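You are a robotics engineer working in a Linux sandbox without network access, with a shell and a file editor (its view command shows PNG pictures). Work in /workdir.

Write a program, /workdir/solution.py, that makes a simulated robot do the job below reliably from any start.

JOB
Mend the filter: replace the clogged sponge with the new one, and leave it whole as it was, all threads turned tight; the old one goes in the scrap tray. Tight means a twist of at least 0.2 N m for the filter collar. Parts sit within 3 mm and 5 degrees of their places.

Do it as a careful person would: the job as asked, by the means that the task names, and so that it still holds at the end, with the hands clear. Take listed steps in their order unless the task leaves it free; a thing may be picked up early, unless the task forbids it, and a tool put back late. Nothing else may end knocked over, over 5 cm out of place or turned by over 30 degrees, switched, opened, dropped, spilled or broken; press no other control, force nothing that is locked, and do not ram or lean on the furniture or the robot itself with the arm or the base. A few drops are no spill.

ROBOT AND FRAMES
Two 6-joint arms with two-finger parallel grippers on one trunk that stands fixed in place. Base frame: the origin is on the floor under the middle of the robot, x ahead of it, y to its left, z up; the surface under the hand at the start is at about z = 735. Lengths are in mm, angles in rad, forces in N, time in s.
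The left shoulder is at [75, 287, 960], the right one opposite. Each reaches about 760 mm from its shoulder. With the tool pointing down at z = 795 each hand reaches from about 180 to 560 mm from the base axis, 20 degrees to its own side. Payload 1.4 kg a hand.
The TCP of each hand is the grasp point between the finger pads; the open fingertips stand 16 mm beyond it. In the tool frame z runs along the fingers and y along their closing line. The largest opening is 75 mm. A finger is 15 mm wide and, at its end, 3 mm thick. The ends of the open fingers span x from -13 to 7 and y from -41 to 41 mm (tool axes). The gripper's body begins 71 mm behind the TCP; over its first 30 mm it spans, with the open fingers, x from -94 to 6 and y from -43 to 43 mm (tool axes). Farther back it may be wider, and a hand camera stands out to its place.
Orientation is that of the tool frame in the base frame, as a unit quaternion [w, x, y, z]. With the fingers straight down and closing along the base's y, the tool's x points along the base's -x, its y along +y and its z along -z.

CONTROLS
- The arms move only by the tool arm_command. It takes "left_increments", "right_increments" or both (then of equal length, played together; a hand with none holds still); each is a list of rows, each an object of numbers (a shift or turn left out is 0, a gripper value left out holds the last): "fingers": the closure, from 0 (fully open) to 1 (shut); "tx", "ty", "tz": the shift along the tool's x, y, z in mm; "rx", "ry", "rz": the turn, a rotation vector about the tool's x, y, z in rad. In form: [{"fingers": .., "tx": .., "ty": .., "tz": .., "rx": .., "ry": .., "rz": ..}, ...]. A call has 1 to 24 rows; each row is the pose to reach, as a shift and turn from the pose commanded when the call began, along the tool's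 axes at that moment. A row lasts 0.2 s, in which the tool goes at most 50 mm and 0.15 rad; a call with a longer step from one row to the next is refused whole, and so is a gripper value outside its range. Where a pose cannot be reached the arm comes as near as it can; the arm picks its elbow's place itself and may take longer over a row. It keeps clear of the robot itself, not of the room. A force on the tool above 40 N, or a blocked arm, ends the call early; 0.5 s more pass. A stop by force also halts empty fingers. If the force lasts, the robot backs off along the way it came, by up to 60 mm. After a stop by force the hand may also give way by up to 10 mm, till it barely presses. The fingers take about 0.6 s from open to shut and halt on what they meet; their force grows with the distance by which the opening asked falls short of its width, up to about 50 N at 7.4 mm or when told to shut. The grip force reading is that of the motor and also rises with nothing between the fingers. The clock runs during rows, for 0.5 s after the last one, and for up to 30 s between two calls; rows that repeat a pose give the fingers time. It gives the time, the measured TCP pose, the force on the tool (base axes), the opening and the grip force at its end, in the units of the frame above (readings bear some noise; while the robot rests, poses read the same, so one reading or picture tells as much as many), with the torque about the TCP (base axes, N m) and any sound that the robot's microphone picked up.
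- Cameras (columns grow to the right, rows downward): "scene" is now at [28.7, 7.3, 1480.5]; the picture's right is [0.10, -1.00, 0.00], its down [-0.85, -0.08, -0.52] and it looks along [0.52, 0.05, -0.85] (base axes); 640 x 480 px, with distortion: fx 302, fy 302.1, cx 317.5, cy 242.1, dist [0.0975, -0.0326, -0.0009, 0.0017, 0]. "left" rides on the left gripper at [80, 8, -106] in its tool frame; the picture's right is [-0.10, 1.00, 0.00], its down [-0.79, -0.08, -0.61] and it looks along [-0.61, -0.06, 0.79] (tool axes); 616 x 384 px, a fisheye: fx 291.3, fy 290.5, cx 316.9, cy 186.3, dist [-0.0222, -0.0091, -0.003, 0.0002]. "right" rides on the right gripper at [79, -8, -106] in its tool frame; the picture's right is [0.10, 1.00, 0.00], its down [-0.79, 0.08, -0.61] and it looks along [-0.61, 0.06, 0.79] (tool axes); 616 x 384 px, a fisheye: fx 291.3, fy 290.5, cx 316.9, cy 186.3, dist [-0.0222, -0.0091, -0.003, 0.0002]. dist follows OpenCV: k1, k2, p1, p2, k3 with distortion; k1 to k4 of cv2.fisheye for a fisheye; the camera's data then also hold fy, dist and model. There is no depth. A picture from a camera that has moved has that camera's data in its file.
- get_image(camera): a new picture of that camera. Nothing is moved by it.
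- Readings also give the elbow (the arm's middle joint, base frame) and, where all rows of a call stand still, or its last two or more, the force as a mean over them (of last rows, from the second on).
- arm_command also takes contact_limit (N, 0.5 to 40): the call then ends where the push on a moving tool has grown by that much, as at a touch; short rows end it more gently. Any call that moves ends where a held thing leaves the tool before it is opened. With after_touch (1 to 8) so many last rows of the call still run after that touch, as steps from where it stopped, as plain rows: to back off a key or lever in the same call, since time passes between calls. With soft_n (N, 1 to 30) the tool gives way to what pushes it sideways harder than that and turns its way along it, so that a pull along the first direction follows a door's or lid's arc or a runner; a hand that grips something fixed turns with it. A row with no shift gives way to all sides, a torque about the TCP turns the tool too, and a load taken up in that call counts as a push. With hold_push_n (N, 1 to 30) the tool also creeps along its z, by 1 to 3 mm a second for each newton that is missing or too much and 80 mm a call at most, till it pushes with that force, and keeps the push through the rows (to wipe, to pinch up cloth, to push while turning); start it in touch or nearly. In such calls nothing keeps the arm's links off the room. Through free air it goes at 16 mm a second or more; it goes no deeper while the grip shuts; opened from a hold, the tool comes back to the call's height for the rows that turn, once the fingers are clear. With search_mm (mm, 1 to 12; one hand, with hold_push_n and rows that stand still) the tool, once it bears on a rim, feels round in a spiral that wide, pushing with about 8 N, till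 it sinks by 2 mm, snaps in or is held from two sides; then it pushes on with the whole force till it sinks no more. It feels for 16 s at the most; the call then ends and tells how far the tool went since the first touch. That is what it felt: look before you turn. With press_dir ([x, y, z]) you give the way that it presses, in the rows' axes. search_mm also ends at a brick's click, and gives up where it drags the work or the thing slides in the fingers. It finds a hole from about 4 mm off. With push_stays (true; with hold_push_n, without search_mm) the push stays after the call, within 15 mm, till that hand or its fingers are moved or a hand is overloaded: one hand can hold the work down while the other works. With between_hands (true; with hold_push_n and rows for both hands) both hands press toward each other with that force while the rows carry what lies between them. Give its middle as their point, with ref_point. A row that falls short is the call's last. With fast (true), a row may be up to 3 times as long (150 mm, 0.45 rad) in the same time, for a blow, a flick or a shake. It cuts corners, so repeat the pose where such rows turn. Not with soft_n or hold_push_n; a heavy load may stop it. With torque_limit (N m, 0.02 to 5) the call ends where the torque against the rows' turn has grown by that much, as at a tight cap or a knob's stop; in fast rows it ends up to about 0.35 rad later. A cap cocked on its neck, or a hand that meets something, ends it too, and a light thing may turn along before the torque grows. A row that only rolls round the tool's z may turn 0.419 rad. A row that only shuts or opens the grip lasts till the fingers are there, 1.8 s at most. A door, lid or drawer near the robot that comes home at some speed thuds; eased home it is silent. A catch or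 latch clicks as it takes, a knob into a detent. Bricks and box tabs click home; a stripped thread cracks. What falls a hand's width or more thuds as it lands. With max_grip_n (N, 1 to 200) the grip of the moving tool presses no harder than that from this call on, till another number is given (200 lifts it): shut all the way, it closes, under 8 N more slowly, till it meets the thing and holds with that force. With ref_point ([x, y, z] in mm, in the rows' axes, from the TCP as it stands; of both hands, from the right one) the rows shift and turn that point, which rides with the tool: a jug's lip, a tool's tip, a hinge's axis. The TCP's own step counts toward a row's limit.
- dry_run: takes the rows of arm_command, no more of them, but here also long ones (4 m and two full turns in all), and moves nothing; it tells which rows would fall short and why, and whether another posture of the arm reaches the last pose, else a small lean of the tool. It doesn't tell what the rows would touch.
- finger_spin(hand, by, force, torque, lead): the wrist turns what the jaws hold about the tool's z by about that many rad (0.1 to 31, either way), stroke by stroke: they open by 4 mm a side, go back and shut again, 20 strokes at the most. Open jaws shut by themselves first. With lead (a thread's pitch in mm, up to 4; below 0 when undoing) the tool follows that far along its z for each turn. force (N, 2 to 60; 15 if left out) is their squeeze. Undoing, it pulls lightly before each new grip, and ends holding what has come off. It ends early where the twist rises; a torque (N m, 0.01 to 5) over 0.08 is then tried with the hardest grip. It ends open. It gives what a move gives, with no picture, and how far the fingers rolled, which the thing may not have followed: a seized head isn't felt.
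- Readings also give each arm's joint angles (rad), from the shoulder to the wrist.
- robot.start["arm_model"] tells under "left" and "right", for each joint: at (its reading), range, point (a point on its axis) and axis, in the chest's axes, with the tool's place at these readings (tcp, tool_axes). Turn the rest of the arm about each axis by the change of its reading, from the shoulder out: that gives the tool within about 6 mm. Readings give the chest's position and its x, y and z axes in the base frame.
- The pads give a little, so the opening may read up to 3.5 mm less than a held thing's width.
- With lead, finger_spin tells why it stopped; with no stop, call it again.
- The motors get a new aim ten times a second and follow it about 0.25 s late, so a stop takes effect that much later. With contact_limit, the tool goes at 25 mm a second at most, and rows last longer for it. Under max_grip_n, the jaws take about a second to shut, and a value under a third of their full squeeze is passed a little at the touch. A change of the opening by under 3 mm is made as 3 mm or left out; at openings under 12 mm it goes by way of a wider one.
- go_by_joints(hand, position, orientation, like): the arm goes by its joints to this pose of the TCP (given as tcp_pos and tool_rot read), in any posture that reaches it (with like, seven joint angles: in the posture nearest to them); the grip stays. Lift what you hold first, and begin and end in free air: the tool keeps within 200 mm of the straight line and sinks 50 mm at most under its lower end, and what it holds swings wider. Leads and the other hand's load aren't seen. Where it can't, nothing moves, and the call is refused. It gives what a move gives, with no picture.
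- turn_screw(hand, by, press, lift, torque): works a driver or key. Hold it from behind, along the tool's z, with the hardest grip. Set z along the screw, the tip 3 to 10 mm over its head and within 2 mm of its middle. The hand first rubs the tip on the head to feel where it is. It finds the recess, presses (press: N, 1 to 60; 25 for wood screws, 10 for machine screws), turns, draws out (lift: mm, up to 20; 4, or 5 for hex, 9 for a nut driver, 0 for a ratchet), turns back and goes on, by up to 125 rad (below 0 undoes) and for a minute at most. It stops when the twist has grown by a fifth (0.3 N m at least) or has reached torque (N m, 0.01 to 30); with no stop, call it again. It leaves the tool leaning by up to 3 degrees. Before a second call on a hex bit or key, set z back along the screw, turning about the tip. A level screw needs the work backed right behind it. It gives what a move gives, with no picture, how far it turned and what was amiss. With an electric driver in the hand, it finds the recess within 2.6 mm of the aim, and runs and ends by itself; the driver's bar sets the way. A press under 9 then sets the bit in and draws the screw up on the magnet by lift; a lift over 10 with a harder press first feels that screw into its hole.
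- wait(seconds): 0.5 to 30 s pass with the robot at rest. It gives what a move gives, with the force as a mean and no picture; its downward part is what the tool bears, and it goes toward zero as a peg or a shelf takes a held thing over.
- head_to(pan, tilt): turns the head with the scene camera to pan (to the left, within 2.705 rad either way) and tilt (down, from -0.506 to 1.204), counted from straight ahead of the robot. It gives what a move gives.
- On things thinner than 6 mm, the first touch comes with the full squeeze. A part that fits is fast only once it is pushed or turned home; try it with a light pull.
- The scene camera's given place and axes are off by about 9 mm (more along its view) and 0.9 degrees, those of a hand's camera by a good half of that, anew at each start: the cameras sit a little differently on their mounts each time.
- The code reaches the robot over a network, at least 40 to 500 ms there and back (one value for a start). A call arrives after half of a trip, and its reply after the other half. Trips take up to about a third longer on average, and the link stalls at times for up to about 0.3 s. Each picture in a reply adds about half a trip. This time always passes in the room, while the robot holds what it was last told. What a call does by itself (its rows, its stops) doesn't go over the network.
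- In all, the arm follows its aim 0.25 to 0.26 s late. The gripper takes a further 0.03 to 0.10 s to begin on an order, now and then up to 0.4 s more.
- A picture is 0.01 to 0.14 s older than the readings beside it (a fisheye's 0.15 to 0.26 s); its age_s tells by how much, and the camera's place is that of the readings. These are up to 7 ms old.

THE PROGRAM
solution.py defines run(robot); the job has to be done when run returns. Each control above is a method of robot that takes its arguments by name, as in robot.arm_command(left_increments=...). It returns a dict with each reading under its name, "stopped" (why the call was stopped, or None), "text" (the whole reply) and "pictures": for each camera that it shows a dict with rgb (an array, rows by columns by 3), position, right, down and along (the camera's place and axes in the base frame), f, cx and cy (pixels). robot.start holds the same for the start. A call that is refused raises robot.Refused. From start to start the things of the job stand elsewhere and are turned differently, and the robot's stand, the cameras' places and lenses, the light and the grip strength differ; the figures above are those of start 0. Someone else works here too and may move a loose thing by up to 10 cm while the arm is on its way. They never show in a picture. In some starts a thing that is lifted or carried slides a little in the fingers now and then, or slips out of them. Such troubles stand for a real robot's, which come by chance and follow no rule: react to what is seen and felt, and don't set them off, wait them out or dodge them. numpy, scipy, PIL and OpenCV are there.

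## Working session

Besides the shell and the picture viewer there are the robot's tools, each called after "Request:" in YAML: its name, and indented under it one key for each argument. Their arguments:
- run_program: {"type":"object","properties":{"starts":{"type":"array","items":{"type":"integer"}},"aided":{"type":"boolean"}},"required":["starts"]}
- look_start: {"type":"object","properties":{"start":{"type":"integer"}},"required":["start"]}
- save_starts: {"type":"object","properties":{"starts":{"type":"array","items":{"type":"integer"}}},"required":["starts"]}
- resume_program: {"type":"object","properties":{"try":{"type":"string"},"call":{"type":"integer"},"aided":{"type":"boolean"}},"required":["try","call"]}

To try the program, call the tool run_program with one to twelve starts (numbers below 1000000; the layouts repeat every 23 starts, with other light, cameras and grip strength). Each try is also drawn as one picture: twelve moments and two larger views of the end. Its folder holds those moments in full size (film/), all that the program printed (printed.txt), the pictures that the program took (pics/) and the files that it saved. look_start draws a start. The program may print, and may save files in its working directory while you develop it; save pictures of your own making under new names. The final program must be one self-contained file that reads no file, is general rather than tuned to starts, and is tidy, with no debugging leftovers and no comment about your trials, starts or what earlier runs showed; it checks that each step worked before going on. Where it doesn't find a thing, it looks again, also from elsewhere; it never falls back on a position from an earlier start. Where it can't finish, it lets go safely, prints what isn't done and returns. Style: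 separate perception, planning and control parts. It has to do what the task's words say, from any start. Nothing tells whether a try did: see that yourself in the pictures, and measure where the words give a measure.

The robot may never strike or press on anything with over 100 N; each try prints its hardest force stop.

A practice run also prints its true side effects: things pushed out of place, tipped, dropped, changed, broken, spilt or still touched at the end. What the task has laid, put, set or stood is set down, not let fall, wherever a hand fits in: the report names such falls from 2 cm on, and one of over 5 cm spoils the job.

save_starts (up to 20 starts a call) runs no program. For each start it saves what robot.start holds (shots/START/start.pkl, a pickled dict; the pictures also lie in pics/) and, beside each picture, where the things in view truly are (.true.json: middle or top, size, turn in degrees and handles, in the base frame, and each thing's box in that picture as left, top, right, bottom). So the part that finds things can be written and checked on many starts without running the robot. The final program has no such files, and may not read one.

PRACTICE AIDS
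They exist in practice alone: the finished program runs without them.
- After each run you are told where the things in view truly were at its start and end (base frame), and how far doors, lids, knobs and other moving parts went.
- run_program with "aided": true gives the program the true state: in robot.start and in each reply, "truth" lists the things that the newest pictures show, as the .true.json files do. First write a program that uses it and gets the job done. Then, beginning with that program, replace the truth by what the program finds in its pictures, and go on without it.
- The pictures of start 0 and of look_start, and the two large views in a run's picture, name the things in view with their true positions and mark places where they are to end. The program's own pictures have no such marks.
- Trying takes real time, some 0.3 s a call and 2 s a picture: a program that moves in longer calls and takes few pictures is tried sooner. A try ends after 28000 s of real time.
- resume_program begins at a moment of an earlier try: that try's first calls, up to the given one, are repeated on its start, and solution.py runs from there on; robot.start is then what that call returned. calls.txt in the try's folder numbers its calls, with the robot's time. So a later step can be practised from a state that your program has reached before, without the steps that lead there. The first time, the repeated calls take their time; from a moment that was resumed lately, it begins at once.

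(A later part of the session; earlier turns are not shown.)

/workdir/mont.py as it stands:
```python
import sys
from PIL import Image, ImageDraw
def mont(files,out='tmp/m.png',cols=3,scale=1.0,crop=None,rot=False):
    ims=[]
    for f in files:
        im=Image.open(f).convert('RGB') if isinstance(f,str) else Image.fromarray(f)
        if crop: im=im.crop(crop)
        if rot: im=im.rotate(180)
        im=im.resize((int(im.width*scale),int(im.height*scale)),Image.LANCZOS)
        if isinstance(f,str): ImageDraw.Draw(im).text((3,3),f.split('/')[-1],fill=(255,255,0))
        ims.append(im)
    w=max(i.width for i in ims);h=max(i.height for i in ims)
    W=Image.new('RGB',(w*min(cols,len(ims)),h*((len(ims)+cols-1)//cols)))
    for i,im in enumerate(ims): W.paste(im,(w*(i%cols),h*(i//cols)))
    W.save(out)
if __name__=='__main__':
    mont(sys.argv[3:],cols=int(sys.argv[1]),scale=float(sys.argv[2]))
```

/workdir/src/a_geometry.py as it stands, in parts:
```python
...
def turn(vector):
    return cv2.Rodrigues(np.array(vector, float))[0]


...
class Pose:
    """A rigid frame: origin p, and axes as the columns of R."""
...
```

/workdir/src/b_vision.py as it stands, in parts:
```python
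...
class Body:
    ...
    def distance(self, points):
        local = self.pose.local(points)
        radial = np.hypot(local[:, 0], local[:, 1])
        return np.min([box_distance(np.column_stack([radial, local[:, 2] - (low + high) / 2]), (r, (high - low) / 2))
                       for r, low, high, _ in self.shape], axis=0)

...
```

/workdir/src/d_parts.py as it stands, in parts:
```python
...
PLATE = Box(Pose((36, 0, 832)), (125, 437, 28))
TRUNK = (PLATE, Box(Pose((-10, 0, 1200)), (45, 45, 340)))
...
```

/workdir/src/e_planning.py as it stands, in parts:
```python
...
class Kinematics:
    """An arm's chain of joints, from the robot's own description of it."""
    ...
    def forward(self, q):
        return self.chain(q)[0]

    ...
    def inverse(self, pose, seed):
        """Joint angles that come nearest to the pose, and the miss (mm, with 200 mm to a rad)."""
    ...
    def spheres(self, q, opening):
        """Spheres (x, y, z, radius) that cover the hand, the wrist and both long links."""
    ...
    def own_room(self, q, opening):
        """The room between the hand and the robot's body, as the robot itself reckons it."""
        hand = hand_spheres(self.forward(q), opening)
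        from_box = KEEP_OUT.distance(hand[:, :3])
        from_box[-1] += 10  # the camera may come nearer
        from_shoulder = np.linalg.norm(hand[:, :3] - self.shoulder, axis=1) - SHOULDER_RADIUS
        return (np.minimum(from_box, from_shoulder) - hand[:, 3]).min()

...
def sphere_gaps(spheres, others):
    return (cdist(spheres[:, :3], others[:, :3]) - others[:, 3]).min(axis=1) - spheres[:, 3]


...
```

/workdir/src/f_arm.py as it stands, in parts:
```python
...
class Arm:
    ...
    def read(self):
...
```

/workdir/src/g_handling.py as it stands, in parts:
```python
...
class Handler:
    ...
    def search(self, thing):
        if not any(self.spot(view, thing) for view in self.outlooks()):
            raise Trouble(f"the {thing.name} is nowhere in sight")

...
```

```bash
cd /workdir && cat > an23.py <<'EOF'
import glob,re,sys
for f in sorted(glob.glob('runs/02[2-9]*/dbg.txt')+glob.glob('runs/03*/dbg.txt')):
    L=open(f).read().split('\n')
    for i,l in enumerate(L):
        m=re.search(r'held (.*?) w ([\d.]+) (?:q[\d.]+ \[(.*?)\]/\[(.*?)\]|None)',l)
        if not m: continue
        if m[3] is None: big=True
        else:
            p=[float(x) for x in m[3].split()]; a=[float(x) for x in m[4].split()]
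            big=abs(a[0])>5 or max(map(abs,p))>3.5
        if big:
            prev=[re.sub(r' +',' ',x)[:95] for x in L[max(0,i-2):i] if 'sight' not in x]
            print(f.split('/')[1],re.sub(r' +',' ',l)[:80],'<<',prev[-1] if prev else '')
EOF
./py an23.py
```

```text
024_start70 [213 522s] held new sponge w 54.1 q0.71 [-4.4 -0.1 2.2]/[5.6 0.7] rel[ 2.7 1.9 6 << [211 516s] = load_height(right) 97.8 r [451.4 38.5 877.8] F[0.6 0.3 0.7] T[-4 6 -3] w54.4 g1.7 
024_start72 [35 75s] held lift tube w 20.2 q0.82 [-4.4 1. 1.6]/[ 4.1 -0.8] rel[ 18.3 11.8 19 << [31 71s] two r [354.3 -92.3 965.4] F[0.8 0.2 1.8] T[-6 3 -3] w20.2 g55.1 l [305. -57.2 771.7] F
024_start74 [145 336s] held clogged sponge w 55.7 None rel[ 0.7 -0.4 174.2] true[ 0. 0. 65.] << [143 330s] = clasp(right, clogged sponge) r [ 249. -188.5 820.2] F[ 1. 0.7 -0.1] T[-4 3 -7] w52
024_start74 [147 338s] held clogged sponge w 55.7 None rel[ 0.9 -0.6 174.1] true[ 0. 0. 65.] << [145 336s] recover()
024_start74 [196 454s] held new sponge w 53.5 q0.62 [ 6.1 -5.3 6.6]/[-12.7 6. ] rel[ -68.8 - << [194 450s] = clasp(right, new sponge) r [ 180.1 -443.5 781.2] F[-0.6 1.5 0. ] T[ 3 2 -5] w53.3 
024_start74 [199 461s] held new sponge w 53.3 q0.68 [-0.6 -7. -0.6]/[0.2 7.8] rel[ -8.9 2.2  << [196 454s] thread_on(right, [ 250. -183.8 783.1]/[0. 0.], 106, 35.00)
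024_start74 [203 469s] held new sponge w 53.5 q0.57 [13.8 -4.4 0. ]/[-4.5 8.6] rel[ -0.1 -1. << [202 469s] = settle([ 247.6 -184.2 904.3]/[-23.4 -3.5], 0.80) err [ 0.5 0.1 -1.9] 0.002
024_start74 [207 477s] held new sponge w 54.0 q0.53 [ 0.9 -0.7 -6.6]/[-0.4 1.5] rel[ 0.9 -0. << [206 477s] = settle([ 237.4 -184.4 906. ]/[-27.4 -4.1], 0.80) err [ 0.2 -0.7 -0.3] 0.002
024_start74 [213 489s] held new sponge w 53.5 None rel[ -5.8 -0.5 126.3] true[-16. -3. 148.] << [211 485s] held new sponge w 54.0 q0.55 [ 0.3 -1.9 -2.4]/[0. 2.4] rel[ -1.1 -0.3 152. ] true[ -
024_start74 [215 495s] held new sponge w 53.5 None rel[-4.6 0.7 63.8] true[-41. -5. 88.] new << [213 489s] = load_height(right) 101.3 r [ 231. -184.9 890.2] F[-1.3 -0.5 1.5] T[-2 2 -4] w53.5 
024_start77 [167 369s] held new sponge w 54.6 None rel[ -0.4 0.4 123.2] true[ 1. -1. 65.] ne << [165 368s] TEXT ['stopped in row 14 (left hand): the held thing left the tool; the commanded po
024_start77 [169 370s] held new sponge w 54.6 None rel[ -0.5 0.4 123.4] true[ 1. -1. 65.] ne << [167 369s] recover()
024_start79 [168 386s] held new sponge w 55.1 q0.78 [-5.1 -0.3 2.3]/[3.8 0.2] rel[ 3.1 2.8 6 << [166 381s] = load_height(right) 96.1 r [ 391. -111.8 879.1] F[-3.9 -1.7 -0.3] T[-1 -3 5] w55.1 
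024_start80 [37 80s] held lift tube w 21.1 q0.71 [-3.6 0.6 1.2]/[ 3.5 -0.6] rel[ 26.9 -15.9  << [33 75s] two l [489.4 46.1 992.5] F[0.1 0.2 1.7] T[ 2 -3 -2] w21.1 g55.3 r [440.2 20.2 770. ] F
024_start80 [246 518s] held collar w 43.2 q0.83 [ 4.9 0.1 -0.4]/[ 0.7 -0.1] rel[ 58.8 149.4  << [244 515s] = clasp(left, collar) l [504.5 208.6 762.4] F[-1.2 -0.3 0.8] T[-7 7 -5] w43.2 g54.3
024_start85 [139 304s] held clogged sponge w 53.4 q0.82 [ 0.4 0.1 -3.7]/[-1. -0.4] rel[ 0.7  << [137 300s] = clasp(left, clogged sponge) l [415.8 -30.3 820.6] F[-0.7 1. 0.7] T[ 0 5 -7] w53.2 
024_start85 [196 411s] held collar w 43.8 q0.78 [4.2 0.1 1. ]/[1.5 1.3] rel[ 0.1 -0.3 106.4] << [194 406s] held collar w 44.8 q0.81 [-0.4 0.1 0.1]/[ 0.6 -0.8] rel[ 0.6 0.1 137.3] true[ 2. 0. 
024_start87 [130 276s] held collar w 38.5 q0.82 [ 0.8 -0.1 -4.1]/[ 0.5 -0.1] rel[ 3.7 -1.8 1 << [128 274s] = lifts_foot False l [476.3 58.7 886.2] F[ 2.9 -1. 0.9] T[4 2 1] w38.5 g54.8 foot[47
024_start87 [151 319s] held clogged sponge w 54.7 q0.85 [ 1.3 0.4 -11.8]/[ 2.9 -1. ] rel[ 0. << [149 315s] = clasp(left, clogged sponge) l [471.9 63.2 820.9] F[-0.7 0.5 1.2] T[ 2 4 -2] w55.1 
024_start87 [211 435s] held collar w 43.2 q0.80 [ 4.5 -0.1 -0.2]/[ 0.2 -0.4] rel[-115.9 -96. << [209 432s] = clasp(left, collar) l [355. -37.9 764.6] F[-1.3 2.1 1.1] T[-1 1 -4] w43.2 g53.9
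024_start89 [198 495s] held collar w 37.7 q0.80 [ 4.3 -0. -0.8]/[-0.1 -0.2] rel[-116.2 -102. << [196 492s] = clasp(left, collar) l [273.8 -95.1 766.4] F[-0.9 1.2 2.5] T[-3 -4 8] w37.7 g54.6
024_start90 [45 101s] held lift tube w 21.4 None rel[ 15.3 10.2 193.1] true[ 13. 9. 193.] tu << [41 97s] two r [372.1 -90.3 966.1] F[-0.6 -0.6 1.2] T[-3 1 3] w21.4 g50.6 l [310.6 -92.9 772.9]
025_start101 [39 80s] held lift tube w 20.2 None rel[ 29.7 -19.7 218.7] true[ 27. -22. 218.]  << [35 76s] two l [437.6 -1.6 989.7] F[0. 0.5 0.7] T[-4 -6 -3] w20.2 g52.3 r [421.4 -38.4 771.7] F
025_start101 [120 262s] held collar w 38.5 q0.79 [ 1.3 -0.1 -3.9]/[ 0.2 -0.3] rel[ 8.9 -8.4 1 << [118 259s] = lifts_foot False l [418.3 -5. 887.4] F[1.4 0.2 0.6] T[1 1 0] w38.5 g51.4 foot[420,
025_start101 [166 351s] held new sponge w 53.2 q0.82 [-1.4 -0.2 -6.9]/[-0.7 0.8] rel[ 47.7 -1 << [164 348s] = clasp(right, new sponge) r [ 461.5 -170.4 779.7] F[-0.8 -1. 0.2] T[-4 -1 1] w54.8 
025_start101 [184 388s] held new sponge w 53.5 q0.70 [-1.6 0. 5.2]/[0.7 0.4] rel[ 1.2 3.1 61. << [182 383s] = load_height(right) 98.4 r [415.2 1.1 886.6] F[2.3 2.5 1.6] T[-5 7 -2] w53.2 g0.7 f
025_start104 [190 412s] held collar w 43.2 q0.78 [ 4.1 0.2 -0.5]/[-0.1 -0.3] rel[-52.2 152.8  << [188 410s] = clasp(left, collar) l [325.4 144.5 762.7] F[-0.6 1.4 0.8] T[-6 4 -4] w43.2 g50.6
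025_start105 [109 238s] held collar w 43.4 q0.82 [ 3.6 0.1 -0.2]/[-1.7 -0. ] rel[ 3.5 1.9 150 << [107 235s] = lifts_foot False r [436.9 -57.6 875.7] F[ 2.6 1.5 -0.6] T[ 1 1 -1] w43.4 g50.6 foo
025_start105 [163 353s] held new sponge w 54.2 q0.84 [-2.5 -0.5 -0.2]/[5.4 1.5] rel[ 1. 0.5 1 << [161 348s] held new sponge w 54.2 q0.82 [-0.1 0. 0.1]/[0.1 0.4] rel[ 0.5 0.4 151.3] true[ 2. 2.
025_start105 [165 358s] held new sponge w 54.5 q0.65 [-2.1 -0.1 7.9]/[-1.1 0.7] rel[ 0.9 1.2  << [163 353s] = load_height(right) 96.0 r [414.7 -56.3 876.5] F[2.2 0.2 1.9] T[-1 6 -2] w54.2 g0.6
025_start107 [169 387s] held new sponge w 54.0 q0.66 [-2.9 -0.1 3.7]/[0.1 0.8] rel[-0.4 2. 62 << [167 381s] = load_height(right) 96.0 r [337.3 94.8 876. ] F[-2.8 -3.3 -0.6] T[ 1 -2 -5] w54.0 g
025_start109 [195 418s] held collar w 43.3 q0.83 [ 7. 0.2 -0.5]/[-0.2 -0.2] rel[-69.7 134.5 5 << [193 415s] = clasp(right, collar) r [253.4 76. 765.3] F[-2. -2.9 1. ] T[ 5 -8 -5] w43.3 g52.3
025_start111 [94 200s] held lift tube w 20.7 None rel[ 31.2 22. 218.5] true[ 28. 22. 217.] tu << [90 195s] two r [454.8 0.5 989.3] F[0.1 0.9 1.5] T[ 4 -8 1] w20.7 g51.6 l [399.4 18.7 771.3] F[
025_start111 [175 386s] held collar w 38.6 q0.80 [ 0.5 0.2 -4.1]/[1. 0.3] rel[ 1.5 1.7 156. ] << [173 384s] = lifts_foot False r [441. -11.5 875. ] F[-3.5 -3.5 -3.2] T[ 9 -6 0] w38.6 g51.7 foo
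025_start111 [245 528s] held new sponge w 54.7 q0.60 [-17.4 0.5 -2.9]/[12.8 -2.3] rel[ 8.3 7. << [243 523s] = load_height(right) 98.4 r [438.2 -9.7 880.4] F[1.8 2. 1.4] T[-3 5 -4] w55.4 g0.7 f
025_start113 [198 434s] held collar w 43.3 q0.83 [ 5.4 0. -0.6]/[-0.4 0.1] rel[ 16.6 131.5 50 << [196 431s] = clasp(right, collar) r [352.4 40.5 764. ] F[-3.1 -2.9 1.9] T[ 2 -7 -5] w43.3 g49.1
025_start114 [35 88s] held lift tube w 20.1 q0.72 [-6. 1. 2.]/[ 5.3 -1. ] rel[ 33.7 22.6 219. << [31 82s] two r [423.6 -38.6 988.7] F[0.1 0.8 1.5] T[-3 -8 -1] w20.1 g59.2 l [369. -13.2 772.7] 
025_start114 [116 307s] held collar w 44.2 q0.83 [-0.1 0. 0.2]/[-6.5 -0.9] rel[ -73.8 -139.6  << [114 300s] set_down(right, [ 330.2 -193.7 744. ]/[0. 0.])
025_start114 [195 500s] held collar w 43.2 q0.81 [ 4.1 0.1 -0.6]/[ 0.4 -0. ] rel[ -74.5 -136. << [193 496s] = clasp(right, collar) r [ 323.5 -194.5 762. ] F[-1.3 0.3 0.9] T[-4 -8 -3] w43.2 g58
025_start96 [211 462s] held collar w 43.7 q0.80 [3.6 0.1 0.7]/[ 2.1 -1.9] rel[ 1.3 1.1 106.6 << [209 458s] held collar w 44.8 q0.81 [-0.2 0.1 0.1]/[ 0.1 -0.2] rel[ 0.7 0.1 134.5] true[ 2. -1.
025_start97 [152 328s] held clogged sponge w 55.1 q0.83 [ -3.6 1.9 -16.3]/[ 2. -2.4] rel[ -0 << [150 324s] = clasp(right, clogged sponge) r [ 241.9 -199.8 819.3] F[-0.6 0. 0.6] T[ -4 -2 -10] 
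025_start97 [232 523s] held new sponge w 53.8 None rel[ -60. -253. 80.3] true[ -67. -285. 25 << [230 520s] = clasp(right, new sponge) r [ 181.8 -444.6 778.9] F[0.2 0.2 0.3] T[-1 6 -1] w53.1 g
025_start97 [235 532s] held new sponge w 53.1 None rel[-13.7 -2.4 172.6] true[ -67. -285. 25 << [232 523s] thread_on(right, [ 241.9 -197.1 783.7]/[0. 0.], 106, 35.00)
025_start97 [237 538s] held new sponge w 53.1 None rel[ 25.1 -181.2 61.6] true[ -67. -285. 2 << [235 532s] set_down(right, [ 270.7 -379.6 744. ]/[0. 0.])
025_start97 [239 540s] held new sponge w 53.1 None rel[ 25.1 -181.2 61.8] true[ -67. -285. 2 << [237 538s] recover()
025_start98 [179 403s] held new sponge w 53.4 q0.70 [-2. 0.2 4.6]/[-0.7 -0.7] rel[-0.7 -0.3  << [177 398s] = load_height(left) 96.7 l [238.6 151.4 873.8] F[-1.2 -0.2 -0.8] T[ 3 -1 5] w53.4 g0
025_start99 [38 88s] held lift tube w 20.2 q0.77 [-5. -1.2 1.7]/[4.6 1.2] rel[ 18.7 -15.9 21 << [34 83s] two l [374.4 9.7 980.1] F[-0.5 -1.1 2.8] T[3 2 1] w20.2 g57.8 r [316. 4.5 774.7] F[-1.
026_start97 [187 402s] held new sponge w 53.1 q0.83 [ 0.8 -0.7 2.3]/[-6.3 2. ] rel[ -64. -29 << [184 396s] = clasp(right, new sponge) r [ 166.7 -457.4 779.6] F[0.1 0.7 1.2] T[-1 7 -5] w53.5 g
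027_start115 [41 90s] held lift tube w 20.2 q0.81 [-4.6 0.3 1.8]/[ 4. -0.6]  << [37 86s] two l [433.1 30.9 976.1] F[ 1.7 -0.2 1.3] T[-1 -6 1] w20.2 g50.1 r [430.8 -14.3 770.6]
027_start115 [171 375s] held new sponge w 53.0 None  << [169 372s] = clasp(right, new sponge) r [ 505. -176.2 781. ] F[-3.7 -1.1 0.6] T[ 4 -1 4] w53.0 
027_start115 [173 380s] held new sponge w 55.9 None  << [171 375s] thread_on(right, [422.8 35.1 784. ]/[0. 0.], 106, 35.00)
027_start115 [175 382s] held new sponge w 52.8 None  << [173 380s] recover()
027_start115 [199 436s] held new sponge w 54.1 q0.78 [ 2.1 -0.1 2. ]/[-8.6 0.7]  << [198 436s] = settle([422.2 34.5 907.5]/[16.6 15.3], 0.80) err [ 1.4 -0.6 2.3] 0.005
027_start115 [207 452s] held new sponge w 54.1 q0.76 [5.4 0. 4.8]/[-21.9 -0. ]  << [206 452s] = settle([421.5 35.4 905.1]/[8.8 8.2], 0.80) err [ 0.7 -2.4 -3.8] 0.009
027_start115 [213 463s] held new sponge w 54.1 q0.77 [16.7 1.1 3.7]/[-33.2 -1.4]  << [211 459s] TEXT ['stopped in row 5 (right hand): the held thing left the tool; the commanded po
027_start115 [233 502s] held new sponge w 54.1 q0.80 [ 1.1 -0.6 5.6]/[-2.5 2.7]  << [231 496s] = load_height(right) 109.4 r [423.5 31.3 875.5] F[-0.3 -0.7 2.7] T[-1 8 2] w54.1 g1.
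027_start115 [235 508s] held new sponge w 54.1 q0.82 [ 1.5 -0.5 4.4]/[-4.4 2.8]  << [233 502s] = load_height(right) 111.1 r [424.7 30.4 871. ] F[ 3.7 -0.3 -0.4] T[8 7 6] w54.1 g0.
027_start115 [286 609s] held new sponge w 53.2 q0.68 [-8.9 -0.2 -7.6]/[9.3 1.1]  << [284 604s] = load_height(right) 101.5 r [417. 37.5 882.8] F[-2.4 -3.2 0.2] T[2 1 7] w53.2 g0.3 
027_start116 [181 451s] held clogged sponge w 53.3 q0.77 [ 0.8 -0.1 -4.1]/[-0.2 -0.1]  << [179 446s] = clasp(left, clogged sponge) l [451.3 66.5 819.4] F[-0.6 1. 1.8] T[-1 6 -4] w53.3 g
027_start116 [217 538s] held new sponge w 54.4 q0.82 [6.1 0.1 6.1]/[-17.9 -0.3]  << [216 538s] = settle([453.5 63.5 907.7]/[16.6 15.4], 0.80) err [0.4 0.1 3.1] 0.003
027_start116 [262 648s] held new sponge w 53.3 q0.74 [-3. 0.4 4.3]/[ 4.5 -1.6]  << [260 642s] = load_height(left) 96.1 l [453. 69.6 874.4] F[ 1.9 -1. 0.8] T[-3 12 -5] w53.3 g0.5 
027_start118 [35 71s] held lift tube w 20.2 q0.81 [-4.9 0.8 1.8]/[ 4.4 -0.6]  << [31 67s] two r [ 348.4 -112.5 967. ] F[-0.2 0. 1.3] T[-3 6 2] w20.2 g54.6 l [ 287.4 -113.5 773.
027_start118 [174 378s] held new sponge w 54.2 q0.70 [-3.4 -0.3 4.2]/[3.8 1.6]  << [172 373s] = load_height(right) 95.5 r [ 340.4 -118.1 874. ] F[1. 0.6 1.2] T[-7 3 -8] w54.2 g2.
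027_start120 [166 359s] held new sponge w 54.4 q0.82 [ 3.1 -1.2 -0.6]/[-5.8 2.6]  << [163 353s] = clasp(right, new sponge) r [ 173.9 -442.1 779.2] F[-2. 1.7 0.2] T[ 2 -4 2] w54.4 g
027_start120 [175 378s] held new sponge w 54.3 None  << [173 374s] held new sponge w 54.4 q0.84 [-0. -1. 0.]/[0. 2.4] 
027_start120 [177 384s] held new sponge w 54.4 q0.63 [ 5.5 -3.5 -25.2]/[-3.1 4.5]  << [175 378s] = load_height(right) 96.8 r [ 245.4 -183.7 877.1] F[-0.7 -0.5 0.9] T[5 4 5] w54.3 g0
027_start121 [36 71s] held lift tube w 20.8 q0.79 [-3.8 -0.6 0.9]/[3.6 0.3]  << [32 66s] two l [247.7 177.4 955.6] F[1. 1.4 2.8] T[ 6 7 -7] w20.8 g50.3 r [266.9 139.1 771.6] F
027_start121 [169 372s] held new sponge w 55.4 q0.85 [ 2.1 0. -26.8]/[-0.5 -0.1]  << [167 369s] = clasp(left, new sponge) l [396.7 217.8 780.9] F[1.1 1.3 0.4] T[-2 4 -4] w55.0 g2.2
027_start121 [204 436s] held collar w 43.3 q0.82 [ 4.2 -0.1 -0.4]/[0. 0.]  << [202 433s] = clasp(left, collar) l [404.4 83.9 763.1] F[-3.7 3.5 1.1] T[-11 -3 -5] w43.3 g47.9
027_start126 [219 488s] held collar w 37.9 q0.82 [ 6.6 -0.4 -5. ]/[-6.2 1.7]  << [217 485s] = clasp(left, collar) l [533.3 199.4 761.8] F[-1.8 0.2 1.6] T[-5 2 -8] w44.7 g53.8
027_start128 [35 70s] held lift tube w 20.2 q0.68 [-5.1 0.7 1.3]/[ 4.4 -0.7]  << [31 66s] two r [443.8 -35.4 988. ] F[-0.2 -0.2 1.2] T[-3 0 -2] w20.2 g50.6 l [374.2 -34.4 773.3
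027_start128 [188 398s] held collar w 43.2 q0.83 [ 5.1 0. -0.4]/[-0. -0.5]  << [186 396s] = clasp(right, collar) r [295.1 21.7 763.8] F[-1.7 -1.5 1. ] T[ 2 -4 -4] w43.2 g50.1
027_start132 [187 404s] held collar w 43.5 q0.84 [ 5.6 0. -0.7]/[-0.5 0. ]  << [185 401s] = clasp(right, collar) r [271. 109.7 765. ] F[-2.3 -2.9 1.5] T[ 3 -6 -1] w43.5 g54.0
027_start133 [128 278s] held collar w 43.4 q0.79 [ 4.8 -0.1 -0.2]/[-0.1 -0.3]  << [126 275s] = lifts_foot False l [466.5 61.4 870.9] F[-0.1 1.1 -1.5] T[-3 -1 2] w43.4 g54.6 
027_start134 [138 328s] held collar w 38.2 q0.79 [-2.1 -0. -4.6]/[0.5 0.2]  << [136 326s] = lifts_foot False r [451.6 24.5 898.6] F[-5.2 -3.1 -0.6] T[ 6 0 -3] w38.2 g51.6 
027_start134 [206 485s] held new sponge w 54.4 q0.69 [-3.5 -0.1 7.4]/[3.9 0.4]  << [204 479s] = load_height(right) 99.3 r [440.1 21.4 881.1] F[-6.7 -4.3 -1.3] T[-3 -3 -7] w54.4 g
027_start134 [225 520s] held collar w 43.4 q0.83 [ 3.6 0.2 -0.5]/[ 0.2 -0.5]  << [223 517s] = clasp(right, collar) r [ 349.9 -101.7 762.5] F[-2. -0.9 0.7] T[-3 -4 -5] w43.4 g51
```

```bash
cd /workdir && ./py mont.py 2 1 runs/027_start116/im_213.jpg runs/027_start116/im_217.jpg runs/027_start116/im_419.jpg runs/027_start116/im_450.jpg
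```

```text
(no output)
```

View /workdir/tmp/m.png

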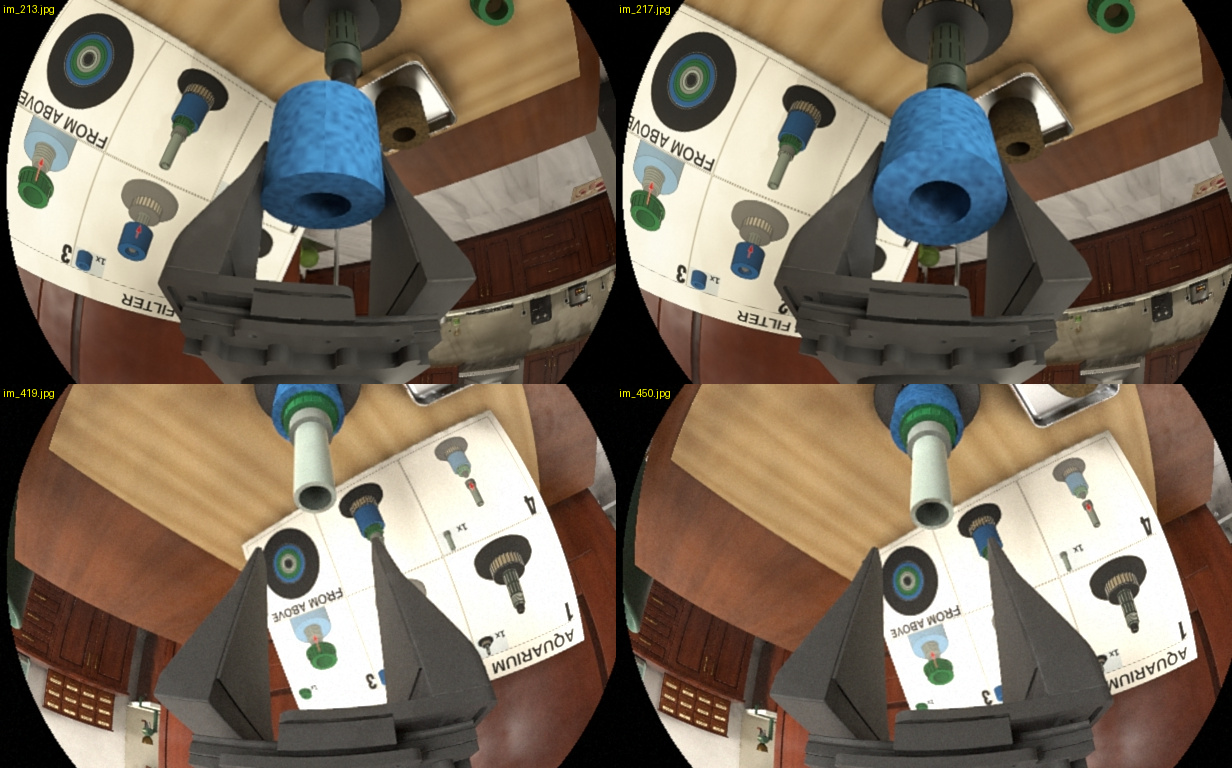

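```bash
cd /workdir && cat lg.py; cat t_level.py; cat devlib.py; ./py lg.py 027_start117 32 43 left
```

```text
import sys,pickle,numpy as np
np.set_printoptions(precision=1,suppress=True,linewidth=220)
d,a,b,h=sys.argv[1],int(sys.argv[2]),int(sys.argv[3]),sys.argv[4]; names=sys.argv[5:]
L=pickle.load(open(f'runs/{d}/log.pkl','rb'))
for i in range(a,min(b+1,len(L))):
    n,k,o=L[i]
    t=' '.join(f"{t['name']}{[round(x) for x in t['centre']]}y{t['yaw']:.0f}t{t['tilt']}" for t in o.get('truth',[]) if any(m in t['name'] for m in names) and 'centre' in t)
    kk={x:(len(v) if isinstance(v,list) and x.endswith('ments') else v) for x,v in k.items()}
    rows=k.get(h+'_increments'); f=rows[-1].get('fingers') if rows else None
    if 'time' in o: print(i,n[:3],kk,'f',f,f"t{o['time']:.1f}",np.array(o[h+'_tcp_pos']),'w',o[h+'_grip_width'],'g',o[h+'_grasp_force'],'F',np.array(o[h+'_wrist_force']),'T',(100*np.array(o[h+'_ft_torque'])).round(),o['stopped'] or '',t)
    else: print(i,n,kk,t)
from v1 import *
TN={'collar':'filter collar'}; MID={'collar':8,'lift tube':42.5}
def lv(view,scene,part,low,high,detail):
    rest = scene.filter.without(part)
    occ=[Body(part.shape,rest.pose.raised(scene.filter.levels.get(part,part.seat)))]
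    b=find_body(view,rest.shape,[rest.pose],plane_grid(15,15,3.0),occ,12.0)
    if b is None: return (np.nan,)*4
    rest.pose=Pose(b.pose.apply(UP * b.seen_height) - UP * b.seen_height) if detail<2 else b.pose
    body = Body(part.shape, rest.pose).seek(view, np.arange(low, high + 0.1)[:, None] * rest.pose.axis)
    if detail==1: body.shape=part.detail
    body.fit(view, 2.0, 0.01, [Body(FOOT+POST, rest.pose)])
    place = rest.pose.local(body.pose.p)
    return place[2],b.pose.p[2]-744,norm(place[:2]),b.quality
P={p.name:p for p in Scene().parts}; rows={}
for f in sorted(glob.glob('runs/021*/vis.pkl'))[int(sys.argv[1])::2]:
    run=f.split('/')[1]; L,V=loadvis(run)
    for v in V:
        if v['name']!='find_level': continue
        (scene,part,low,high),k=pickle.loads(v['args']); part.detail=P[part.name].detail
        T={t['name']:t for t in v['truth']}
        if TN.get(part.name,part.name) not in T: continue
        true=T[TN.get(part.name,part.name)]['centre'][2]-744-MID.get(part.name,25)
        view=mkview(run,L,v)
        rows.setdefault(part.name,[]).append([true,*np.concatenate([np.array(lv(view,scene,part,low,high,d))-(true,0,0,0) for d in (0,1,2)])])
for n,A in rows.items():
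    A=np.array(A); print(n,len(A)); print(' mean',A.mean(0)); print(' sd  ',A.std(0)); print(' min ',A.min(0)); print(' max ',A.max(0))
import numpy as np, pickle
from scipy.spatial.transform import Rotation as Rot
np.set_printoptions(precision=2,suppress=True,linewidth=200)
def rv(v): return Rot.from_rotvec(v).as_matrix()
def logR(R): return Rot.from_matrix(R).as_rotvec()
def q2R(q): return Rot.from_quat([q[1],q[2],q[3],q[0]]).as_matrix()
def down(yaw,tilt=0,tdir=None):
    R=rv([0,0,yaw])@np.diag([-1.,1,-1])
    if tdir is None: tdir=yaw
    return rv(np.array([np.sin(tdir),-np.cos(tdir),0])*tilt)@R
class Log:
    def __init__(s,robot):
        s.r=robot; s.last=dict(robot.start); s.log=[('start',{},robot.start)]; s.n=0
    def call(s,name,**k):
        o=getattr(s.r,name)(**k); s.n+=1
        s.log.append((name,k,o)); s.last.update(o)
        return o
    def dump(s): pickle.dump(s.log,open('log.pkl','wb'))
    def truth(s,names=None):
        T=s.last.get('truth')
        return T
class Arm:
    def __init__(s,L,h):
        s.L=L;s.h=h; s.sync()
    def meas(s): return np.array(s.L.last[s.h+'_tcp_pos']),q2R(s.L.last[s.h+'_tool_rot'])
    def sync(s): s.p,s.R=s.meas()
    def rep(s,tag=''):
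        p,R=s.meas(); l=s.L.last
        print(f"[{s.L.n}] t={l['time']:.1f} {tag} {s.h} p={p} err={p-s.p} rerr={np.degrees(logR(R@s.R.T))} F={l[s.h+'_wrist_force']} T={l[s.h+'_ft_torque']} w={l[s.h+'_grip_width']} gf={l[s.h+'_grasp_force']} stop={l.get('stopped')}")
    def go(s,p=None,R=None,step=25,rstep=0.12,hold=0,fingers=None,tag='',**k):
        p=s.p if p is None else np.array(p,float); R=s.R if R is None else R
        d=s.R.T@(p-s.p); w=logR(s.R.T@R)
        n=max(1,int(np.ceil(max(np.linalg.norm(d)/step,np.linalg.norm(w)/rstep))))
        if n+hold>24:
            f=(24-hold)/n*0.999
            s.go(s.p+f*(p-s.p),s.R@rv(w*f),step,rstep,0,fingers,tag,**k)
            return s.go(p,R,step,rstep,hold,fingers,tag,**k)
        rows=[]
        for i in list(range(1,n+1))+[n]*hold:
            f=i/n
            r=dict(zip(('tx','ty','tz','rx','ry','rz'),map(float,np.r_[d*f,w*f])))
            if fingers is not None: r['fingers']=fingers
            rows.append(r)
        o=s.L.call('arm_command',**{s.h+'_increments':rows},**k)
        s.p,s.R=p,R
        s.rep(tag)
        if o['stopped']: print(o['text']); s.sync()
        return o
32 arm {'right_increments': 9, 'left_increments': 9} f None t76.5 [286.1 -83.  777. ] w 0.0 g 39.0 F [-1.1 -0.4 17.5] T [-7. -9.  0.]  
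33 arm {'right_increments': 2} f None t77.7 [286.1 -83.  777. ] w 0.0 g 39.6 F [-0.4  0.8 16.9] T [-1. -7.  3.]  
34 arm {'left_increments': 3} f None t79.1 [288.2 -83.4 780.2] w 0.0 g 39.3 F [-0.9 -0.8  3.8] T [-14.   5.   3.]  
35 arm {'left_increments': 7} f None t81.3 [258.1 -77.1 805.3] w 0.0 g 39.1 F [ 0.2  0.3 -1.8] T [-4.  4.  2.]  
36 get_image {'camera': 'right'} 
37 arm {'left_increments': 16} f 0.0 t84.2 [262.4   0.8 813.9] w 75.0 g 0.0 F [-0.5  4.4  0.7] T [-4. -6. -7.] stopped in row 6 (left hand): the arm was blocked (arm near the robot's body); the commanded pose is now the measured one 
38 arm {'right_increments': 2} f None t85.4 [262.2   0.6 813.9] w 75.0 g 0.0 F [0.4 4.4 1. ] T [-3. -1. -3.]  
39 arm {'left_increments': 2} f None t86.5 [262.2   0.5 813.9] w 75.0 g 0.0 F [-0.6  4.9  1.1] T [-5. -4. -3.]  
40 get_image {'camera': 'right'} 
41 arm {'right_increments': 19} f None t92.0 [262.2   0.1 814. ] w 75.0 g 0.0 F [-0.2  4.6  1.3] T [-6. -2. -4.]  
42 arm {'left_increments': 12} f None t95.1 [262.1   1.1 891.5] w 75.0 g 0.1 F [ 1.  -0.7 -1. ] T [ 1.  2. -4.]  
43 arm {'left_increments': 13} f 0.0 t98.6 [342.1 278.7 988.9] w 75.0 g 0.1 F [ 4.4 -2.3  0.7] T [ 7. -9. -3.]  
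```

```bash
cd /workdir && grep -h "level lift tube" runs/02[2-9]*/dbg.txt | sed -E 's/ +/ /g' | cut -c1-90; echo; grep -c "" /dev/null; for f in runs/02[2-9]*/dbg.txt; do awk -v f=$f '/thread_on\(/{n=0; s=""} /load_height/{for(i=1;i<=NF;i++) if($i ~ /load_height/) s=s" "$(i+1)} /= thread_on|TROUBLE in thread_on/{print f, s}' $f; done | awk 'NF>4 || (NF==4 && $2>103)' ; grep -l "arm was blocked" runs/*/dbg.txt; grep -h "arm was blocked" runs/*/dbg.txt | grep TEXT | cut -c1-150
```

```text
[372 899s] level lift tube 109.39 m0.68 q0.79 [ -0.1 -0.3 109.4] foot[457,38,805]y-111t0 t
[332 700s] level lift tube 108.45 m0.77 q0.85 [ 0.3 0.8 108.4] foot[368,-93,805]y-168t0 tu
[321 703s] level lift tube 109.05 m0.62 q0.78 [ 0.7 1.3 109.1] foot[433,73,805]y-153t0 tub
[306 677s] level lift tube 109.02 m0.80 q0.85 [ -0.1 0.5 109. ] foot[405,-107,805]y-132t0 
[390 813s] level lift tube 107.28 m0.76 q0.86 [ 0.8 -0.1 107.3] foot[451,52,805]y106t0 tub
[308 684s] level lift tube 106.89 m0.58 q0.76 [ 0.5 0.3 106.9] foot[442,-101,805]y-172t0 t
[318 659s] level lift tube 108.03 m0.73 q0.81 [ -0.3 1.2 108. ] foot[408,-32,805]y115t0 tu
[369 740s] level lift tube 108.38 m0.80 q0.84 [ 0.6 -0.1 108.4] foot[468,79,805]y-142t0 tu
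[364 879s] level lift tube 108.12 m0.71 q0.82 [ -0.3 -1.3 108.1] foot[415,5,805]y-109t0 tu
[347 725s] level lift tube 107.93 m0.46 q0.75 [ 0.5 0.2 107.9] foot[427,3,805]y-140t0 tube
[334 709s] level lift tube 110.19 m0.76 q0.80 [ -0.5 -0.2 110.2] foot[388,-16,805]y165t0 t
[313 663s] level lift tube 109.36 m0.73 q0.82 [ -0.2 0.7 109.4] foot[438,-58,805]y-153t0 t
[321 724s] level lift tube 109.39 m0.81 q0.85 [ -0.1 -0.3 109.4] foot[362,101,805]y135t0 t
[319 680s] level lift tube 109.64 m0.75 q0.78 [ -0.2 0.2 109.6] foot[345,-45,805]y128t0 tu
[406 852s] level lift tube 106.05 m0.62 q0.80 [ 0.6 1.7 106. ] foot[425,-18,805]y-129t0 tu
[327 708s] level lift tube 109.02 m0.75 q0.82 [ -1. 0.6 109. ] foot[358,-92,805]y-157t0 tu
[341 869s] level lift tube 108.22 m0.74 q0.85 [ -0.6 1.3 108.2] foot[408,-52,805]y-159t0 t
[332 715s] level lift tube 107.62 m0.69 q0.81 [ 0.8 0.2 107.6] foot[445,-117,805]y-154t0 t
[337 719s] level lift tube 109.55 m0.75 q0.83 [ -0.1 0.7 109.6] foot[242,146,805]y-121t0 t
[347 822s] level lift tube 108.71 m0.78 q0.83 [ 0.9 0.6 108.7] foot[391,7,805]y163t0 tube[
[365 771s] level lift tube 108.80 m0.68 q0.80 [ -0.7 1.2 108.8] foot[239,-194,805]y70t0 tu
[441 937s] level lift tube 108.79 m0.75 q0.82 [ -0.6 -0.8 108.8] 
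[419 1039s] level lift tube 114.25 m0.67 q0.66 [ -1. 2.1 114.3] 
[450 1097s] level lift tube 109.12 m0.70 q0.81 [ 0.7 0.8 109.1] 
[327 737s] level lift tube 109.08 m0.76 q0.84 [ -0.7 0.5 109.1] 
[341 704s] level lift tube 108.56 m0.78 q0.84 [ -0.7 0.9 108.6] 
[335 697s] level lift tube 108.58 m0.66 q0.81 [ -0.8 1.3 108.6] 
[340 721s] level lift tube 108.71 m0.78 q0.83 [ -0.1 -0.7 108.7] 
[355 779s] level lift tube 108.81 m0.73 q0.85 [ 0.7 0.9 108.8] 
[318 668s] level lift tube 107.55 m0.67 q0.78 [ -0.1 1.2 107.6] 
[311 665s] level lift tube 109.73 m0.75 q0.79 [ 0.1 -0.4 109.7] 
[341 725s] level lift tube 108.15 m0.79 q0.84 [ 0.3 0.5 108.2] 
[365 826s] level lift tube 110.05 m0.63 q0.75 [ 0.9 -0.4 110.1] 
[337 761s] level lift tube 108.91 m0.77 q0.83 [ -0.7 0.9 108.9] 

0
runs/024_start89/dbg.txt  108.5 109.0 108.9
runs/025_start101/dbg.txt  122.5 113.3 113.3
runs/025_start105/dbg.txt  122.2 122.3 112.4 112.4
runs/025_start113/dbg.txt  122.4 122.7 115.3 115.3
runs/025_start99/dbg.txt  122.6 111.0 111.0
runs/027_start115/dbg.txt  109.4 111.1 105.6
runs/027_start118/dbg.txt  122.5 122.9 122.8
runs/027_start120/dbg.txt  122.7 123.0 122.9
runs/027_start126/dbg.txt  122.6 111.2 111.2
runs/010_start0/dbg.txt
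runs/011_start0/dbg.txt
runs/014_start0/dbg.txt
runs/027_start116/dbg.txt
runs/027_start117/dbg.txt
[31] TEXT ['left hand out of reach, approached as far as the arm can: row 4 (row 4: the arm would meet the other arm; short by 6.0 mm and 0.017 rad)',
[38] TEXT ['stops so far: 2', 'stopped in row 2 (right hand): the arm was blocked; the commanded pose is now the measured one']
[40] TEXT ['stops so far: 3', 'stopped in row 5 (right hand): the arm was blocked; the commanded pose is now the measured one']
[42] TEXT ['stops so far: 4', 'stopped in row 6 (right hand): the arm was blocked; the commanded pose is now the measured one']
[44] TEXT ['stops so far: 5', 'stopped in row 6 (right hand): the arm was blocked; the commanded pose is now the measured one']
[46] TEXT ['stops so far: 6', 'stopped in row 7 (right hand): the arm was blocked; the commanded pose is now the measured one']
[48] TEXT ['stops so far: 7', 'stopped in row 8 (right hand): the arm was blocked; the commanded pose is now the measured one']
[50] TEXT ['stops so far: 8', 'stopped in row 9 (right hand): the arm was blocked; the commanded pose is now the measured one']
[52] TEXT ['stops so far: 9', 'stopped in row 9 (right hand): the arm was blocked; the commanded pose is now the measured one']
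[54] TEXT ['stops so far: 10', 'stopped in row 9 (right hand): the arm was blocked; the commanded pose is now the measured one']
[56] TEXT ['stops so far: 11', 'stopped in row 10 (right hand): the arm was blocked; the commanded pose is now the measured one']
[58] TEXT ['stops so far: 12', 'stopped in row 9 (right hand): the arm was blocked; the commanded pose is now the measured one']
[60] TEXT ['stops so far: 13', 'stopped in row 9 (right hand): the arm was blocked; the commanded pose is now the measured one']
[12] TEXT ['stopped in row 2 (left hand): the arm was blocked (hand on something outside); the commanded pose is now the measured one']
[33] TEXT ['heard: pop', 'stopped in row 2 (left hand): the arm was blocked; the commanded pose is now the measured one']
[175] TEXT ['stopped in row 1 (left hand): the arm was blocked; the commanded pose is now the measured one']
[192] TEXT ['stopped in row 23 (left hand): the arm was blocked; the commanded pose is now the measured one']
[196] TEXT ['left hand out of reach, approached as far as the arm can: row 1 (row 1: joint 4 at its end (1 is at the shoulder); short by 20.0 mm and 0
[441 1083s]  TEXT ['stopped in row 3 (left hand): the arm was blocked; the commanded pose is now the measured one']
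[37 84s]   TEXT ["stopped in row 6 (left hand): the arm was blocked (arm near the robot's body); the commanded pose is now the measured one"]
```

```bash
cd /workdir && cat v1.py; cat > an24.py <<'EOF'
from v1 import *
L=pickle.load(open('runs/027_start117/log.pkl','rb'))
st=L[0][2]; chest=Pose(st["chest position"], np.array(st["chest axes"]).T)
K={h:Kinematics(st['arm_model'][h],chest) for h in ('left','right')}
def q(i,h): return np.array(L[i][2][h+'_joint angles'])[K[h].used]
for i in (32,35,37,39,42):
    ql,qr=q(i,'left'),q(i,'right'); sp=K['left'].spheres(ql,L[i][2]['left_grip_width']); d=PLATE.distance(sp[:,:3])-sp[:,3]; j=d.argmin()
    g=sphere_gaps(sp,K['right'].spheres(qr,20)); m=TRUNK[1].distance(sp[:,:3])-sp[:,3]
    print(i,np.round(ql,2),'plate',d[j].round(1),j,sp[j],'own',K['left'].own_room(ql,75).round(1),'arm',g.min().round(1),'mast',m.min().round())
print(L[37][2]['text'])
# commanded rows
k=L[37][1]['left_increments']; t=K['left'].forward(q(35,'left')); qq=q(35,'left')
for r in k:
    p=t*Pose([r['tx'],r['ty'],r['tz']],turn([r['rx'],r['ry'],r['rz']])); qq=K['left'].inverse(p,qq)[0]; sp=K['left'].spheres(qq,75); d=PLATE.distance(sp[:,:3])-sp[:,3]
    print(p.p,np.round(qq,2).tolist(),d.min().round(1),d.argmin(),K['left'].own_room(qq,75).round(1))
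EOF
./py an24.py
```

```text
import sys,types
from dev import *
m=types.ModuleType('sol'); sys.modules['sol']=m
for k,v in list(globals().items()):
    if isinstance(v,type): setattr(m,k,v)
def loadvis(run):
    L=loadlog('runs/'+run); V=pickle.load(open(f'runs/{run}/vis.pkl','rb'))
    return L,V
import functools
@functools.lru_cache(None)
def floor_of(run):
    L=loadlog('runs/'+run); V=pickle.load(open(f'runs/{run}/vis.pkl','rb'))
    for v in V:
        if v['name']=='find_tray': return pickle.loads(v['args'])[0][0].floor_points(10.0)
def mkview(run,L,v):
    n,k,o=L[v['i']]; c=k['camera']; p=dict(o['pictures'][c]); p['rgb']=np.array(Image.open(f'runs/{run}/im_{v["i"]:03d}.jpg'))
    last={}
    for j in range(v['i']+1): last.update(L[j][2])
    return View(p,v['pose'],Gripper(v['tool'],last[c+'_grip_width']) if v['tool'] is not None else None,floor_of(run))
if __name__=='__main__':
    out=[]
    for spec in sys.argv[1:]:
        run,idx=spec.split(':'); idx=list(map(int,idx.split(',')))
        L,V=loadvis(run)
        for v in V:
            if v['name']=='find_held' and v['i'] in idx:
                view=mkview(run,L,v); (part,pose,op),_=pickle.loads(v['args']); b=pickle.loads(v['out']) or pickle.loads(v['last'])
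                a=Body(part.shape,pose); a.scale=b.scale
                pa=view.project(a.pose.apply(a.outline(view)[0]))
                out.append(draw(view,[b],extra=[pa],size=460))
    mont(out,cols=3)
32 [ 1.22  0.86  1.51  0.6   1.95 -0.53] plate 41.4 42 [ 215.37 -166.86  829.12   13.  ] own 28.2 arm 42.0 mast 59.0
35 [ 1.28  0.78  1.53  0.7   1.97 -0.47] plate 12.9 42 [ 186.85 -162.18  854.59   13.  ] own -0.3 arm 43.0 mast 50.0
37 [ 1.21  0.53  1.93  0.53  1.96 -0.55] plate 6.9 37 [181.9  -78.2  839.54  14.  ] own 4.9 arm 48.4 mast 72.0
39 [ 1.21  0.53  1.93  0.53  1.96 -0.55] plate 6.4 37 [181.39 -77.96 839.46  14.  ] own 4.4 arm 48.8 mast 72.0
42 [ 1.21  0.41  1.76  0.85  1.96 -0.55] plate 45.4 37 [181.55 -78.42 915.73  14.  ] own 41.0 arm 147.8 mast 72.0
time: 84.2
left_tcp_pos: [262.4, 0.8, 813.9]
left_tool_rot: [0.136, 0.742, 0.637, 0.157]
left_wrist_force: [-0.5, 4.4, 0.7]
left_ft_torque: [-0.04, -0.06, -0.07]
left_grip_width: 75.0
left_grasp_force: 0.0
left_joint angles: [1.21, 0.527, 0.0, 1.93, 0.527, 1.958, -0.545]
left_elbow: [114.0, 156.9, 1187.9]
right_tcp_pos: [346.0, -74.5, 963.3]
right_tool_rot: [0.138, -0.481, 0.864, 0.062]
right_wrist_force: [0.0, 0.0, -0.3]
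right_ft_torque: [0.01, 0.0, -0.02]
right_grip_width: 21.1
right_grasp_force: 54.1
right_joint angles: [0.672, 0.237, 0.0, 1.616, 0.993, 1.496, -0.333]
right_elbow: [123.9, -248.9, 1217.0]
left joints allow a turn about the tool's z of: [0.0, -2.618]
chest position: [-0.0, 0.1, 960.0]
chest axes: [[1.0, 0.0, 0.0], [0.0, 1.0, 0.0], [0.0, 0.0, 1.0]]
head pan, tilt: [0.009, 1.11]
stops so far: 1
stopped in row 6 (left hand): the arm was blocked (arm near the robot's body); the commanded pose is now the measured one
[260.67 -52.68 801.2 ] [1.25, 0.7, 1.68, 0.61, 1.94, -0.51] 4.4 37 2.4
[261.68 -31.32 805.04] [1.23, 0.63, 1.79, 0.57, 1.94, -0.53] 5.4 37 3.4
[261.56  -8.99 807.96] [1.21, 0.56, 1.9, 0.52, 1.94, -0.55] 5.2 37 3.2
[260.29  14.17 809.93] [1.19, 0.48, 2.01, 0.47, 1.93, -0.57] 3.9 37 1.9
[253.02  47.35 810.54] [1.18, 0.41, 2.12, 0.47, 1.93, -0.57] -0.9 37 -2.9
[244.45  44.02 837.54] [1.17, 0.33, 2.08, 0.58, 1.89, -0.5] 1.4 37 -2.8
[240.04  29.75 875.51] [1.17, 0.25, 2.0, 0.7, 1.84, -0.43] 29.6 26 25.6
[227.93  33.56 904.75] [1.17, 0.17, 1.96, 0.81, 1.79, -0.36] 35.7 19 31.9
[214.23  40.64 934.08] [1.17, 0.09, 1.92, 0.92, 1.75, -0.29] 52.5 19 48.1
[198.99  51.   963.09] [1.17, 0.01, 1.88, 1.04, 1.7, -0.23] 80.5 19 76.4
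[219.36  67.29 968.35] [1.08, -0.0, 1.87, 1.06, 1.69, -0.21] 89.1 19 84.7
[237.8   85.25 973.64] [0.98, -0.02, 1.86, 1.08, 1.69, -0.2] 101.0 19 96.5
[254.17 104.63 978.95] [0.88, -0.03, 1.85, 1.1, 1.68, -0.19] 114.0 82 110.0
[268.37 125.21 984.28] [0.79, -0.04, 1.84, 1.12, 1.68, -0.17] 113.9 82 123.8
[280.31 146.73 989.61] [0.69, -0.06, 1.83, 1.14, 1.67, -0.16] 113.9 82 135.3
[289.93 168.96 994.94] [0.6, -0.07, 1.83, 1.16, 1.66, -0.15] 113.8 82 136.0
```

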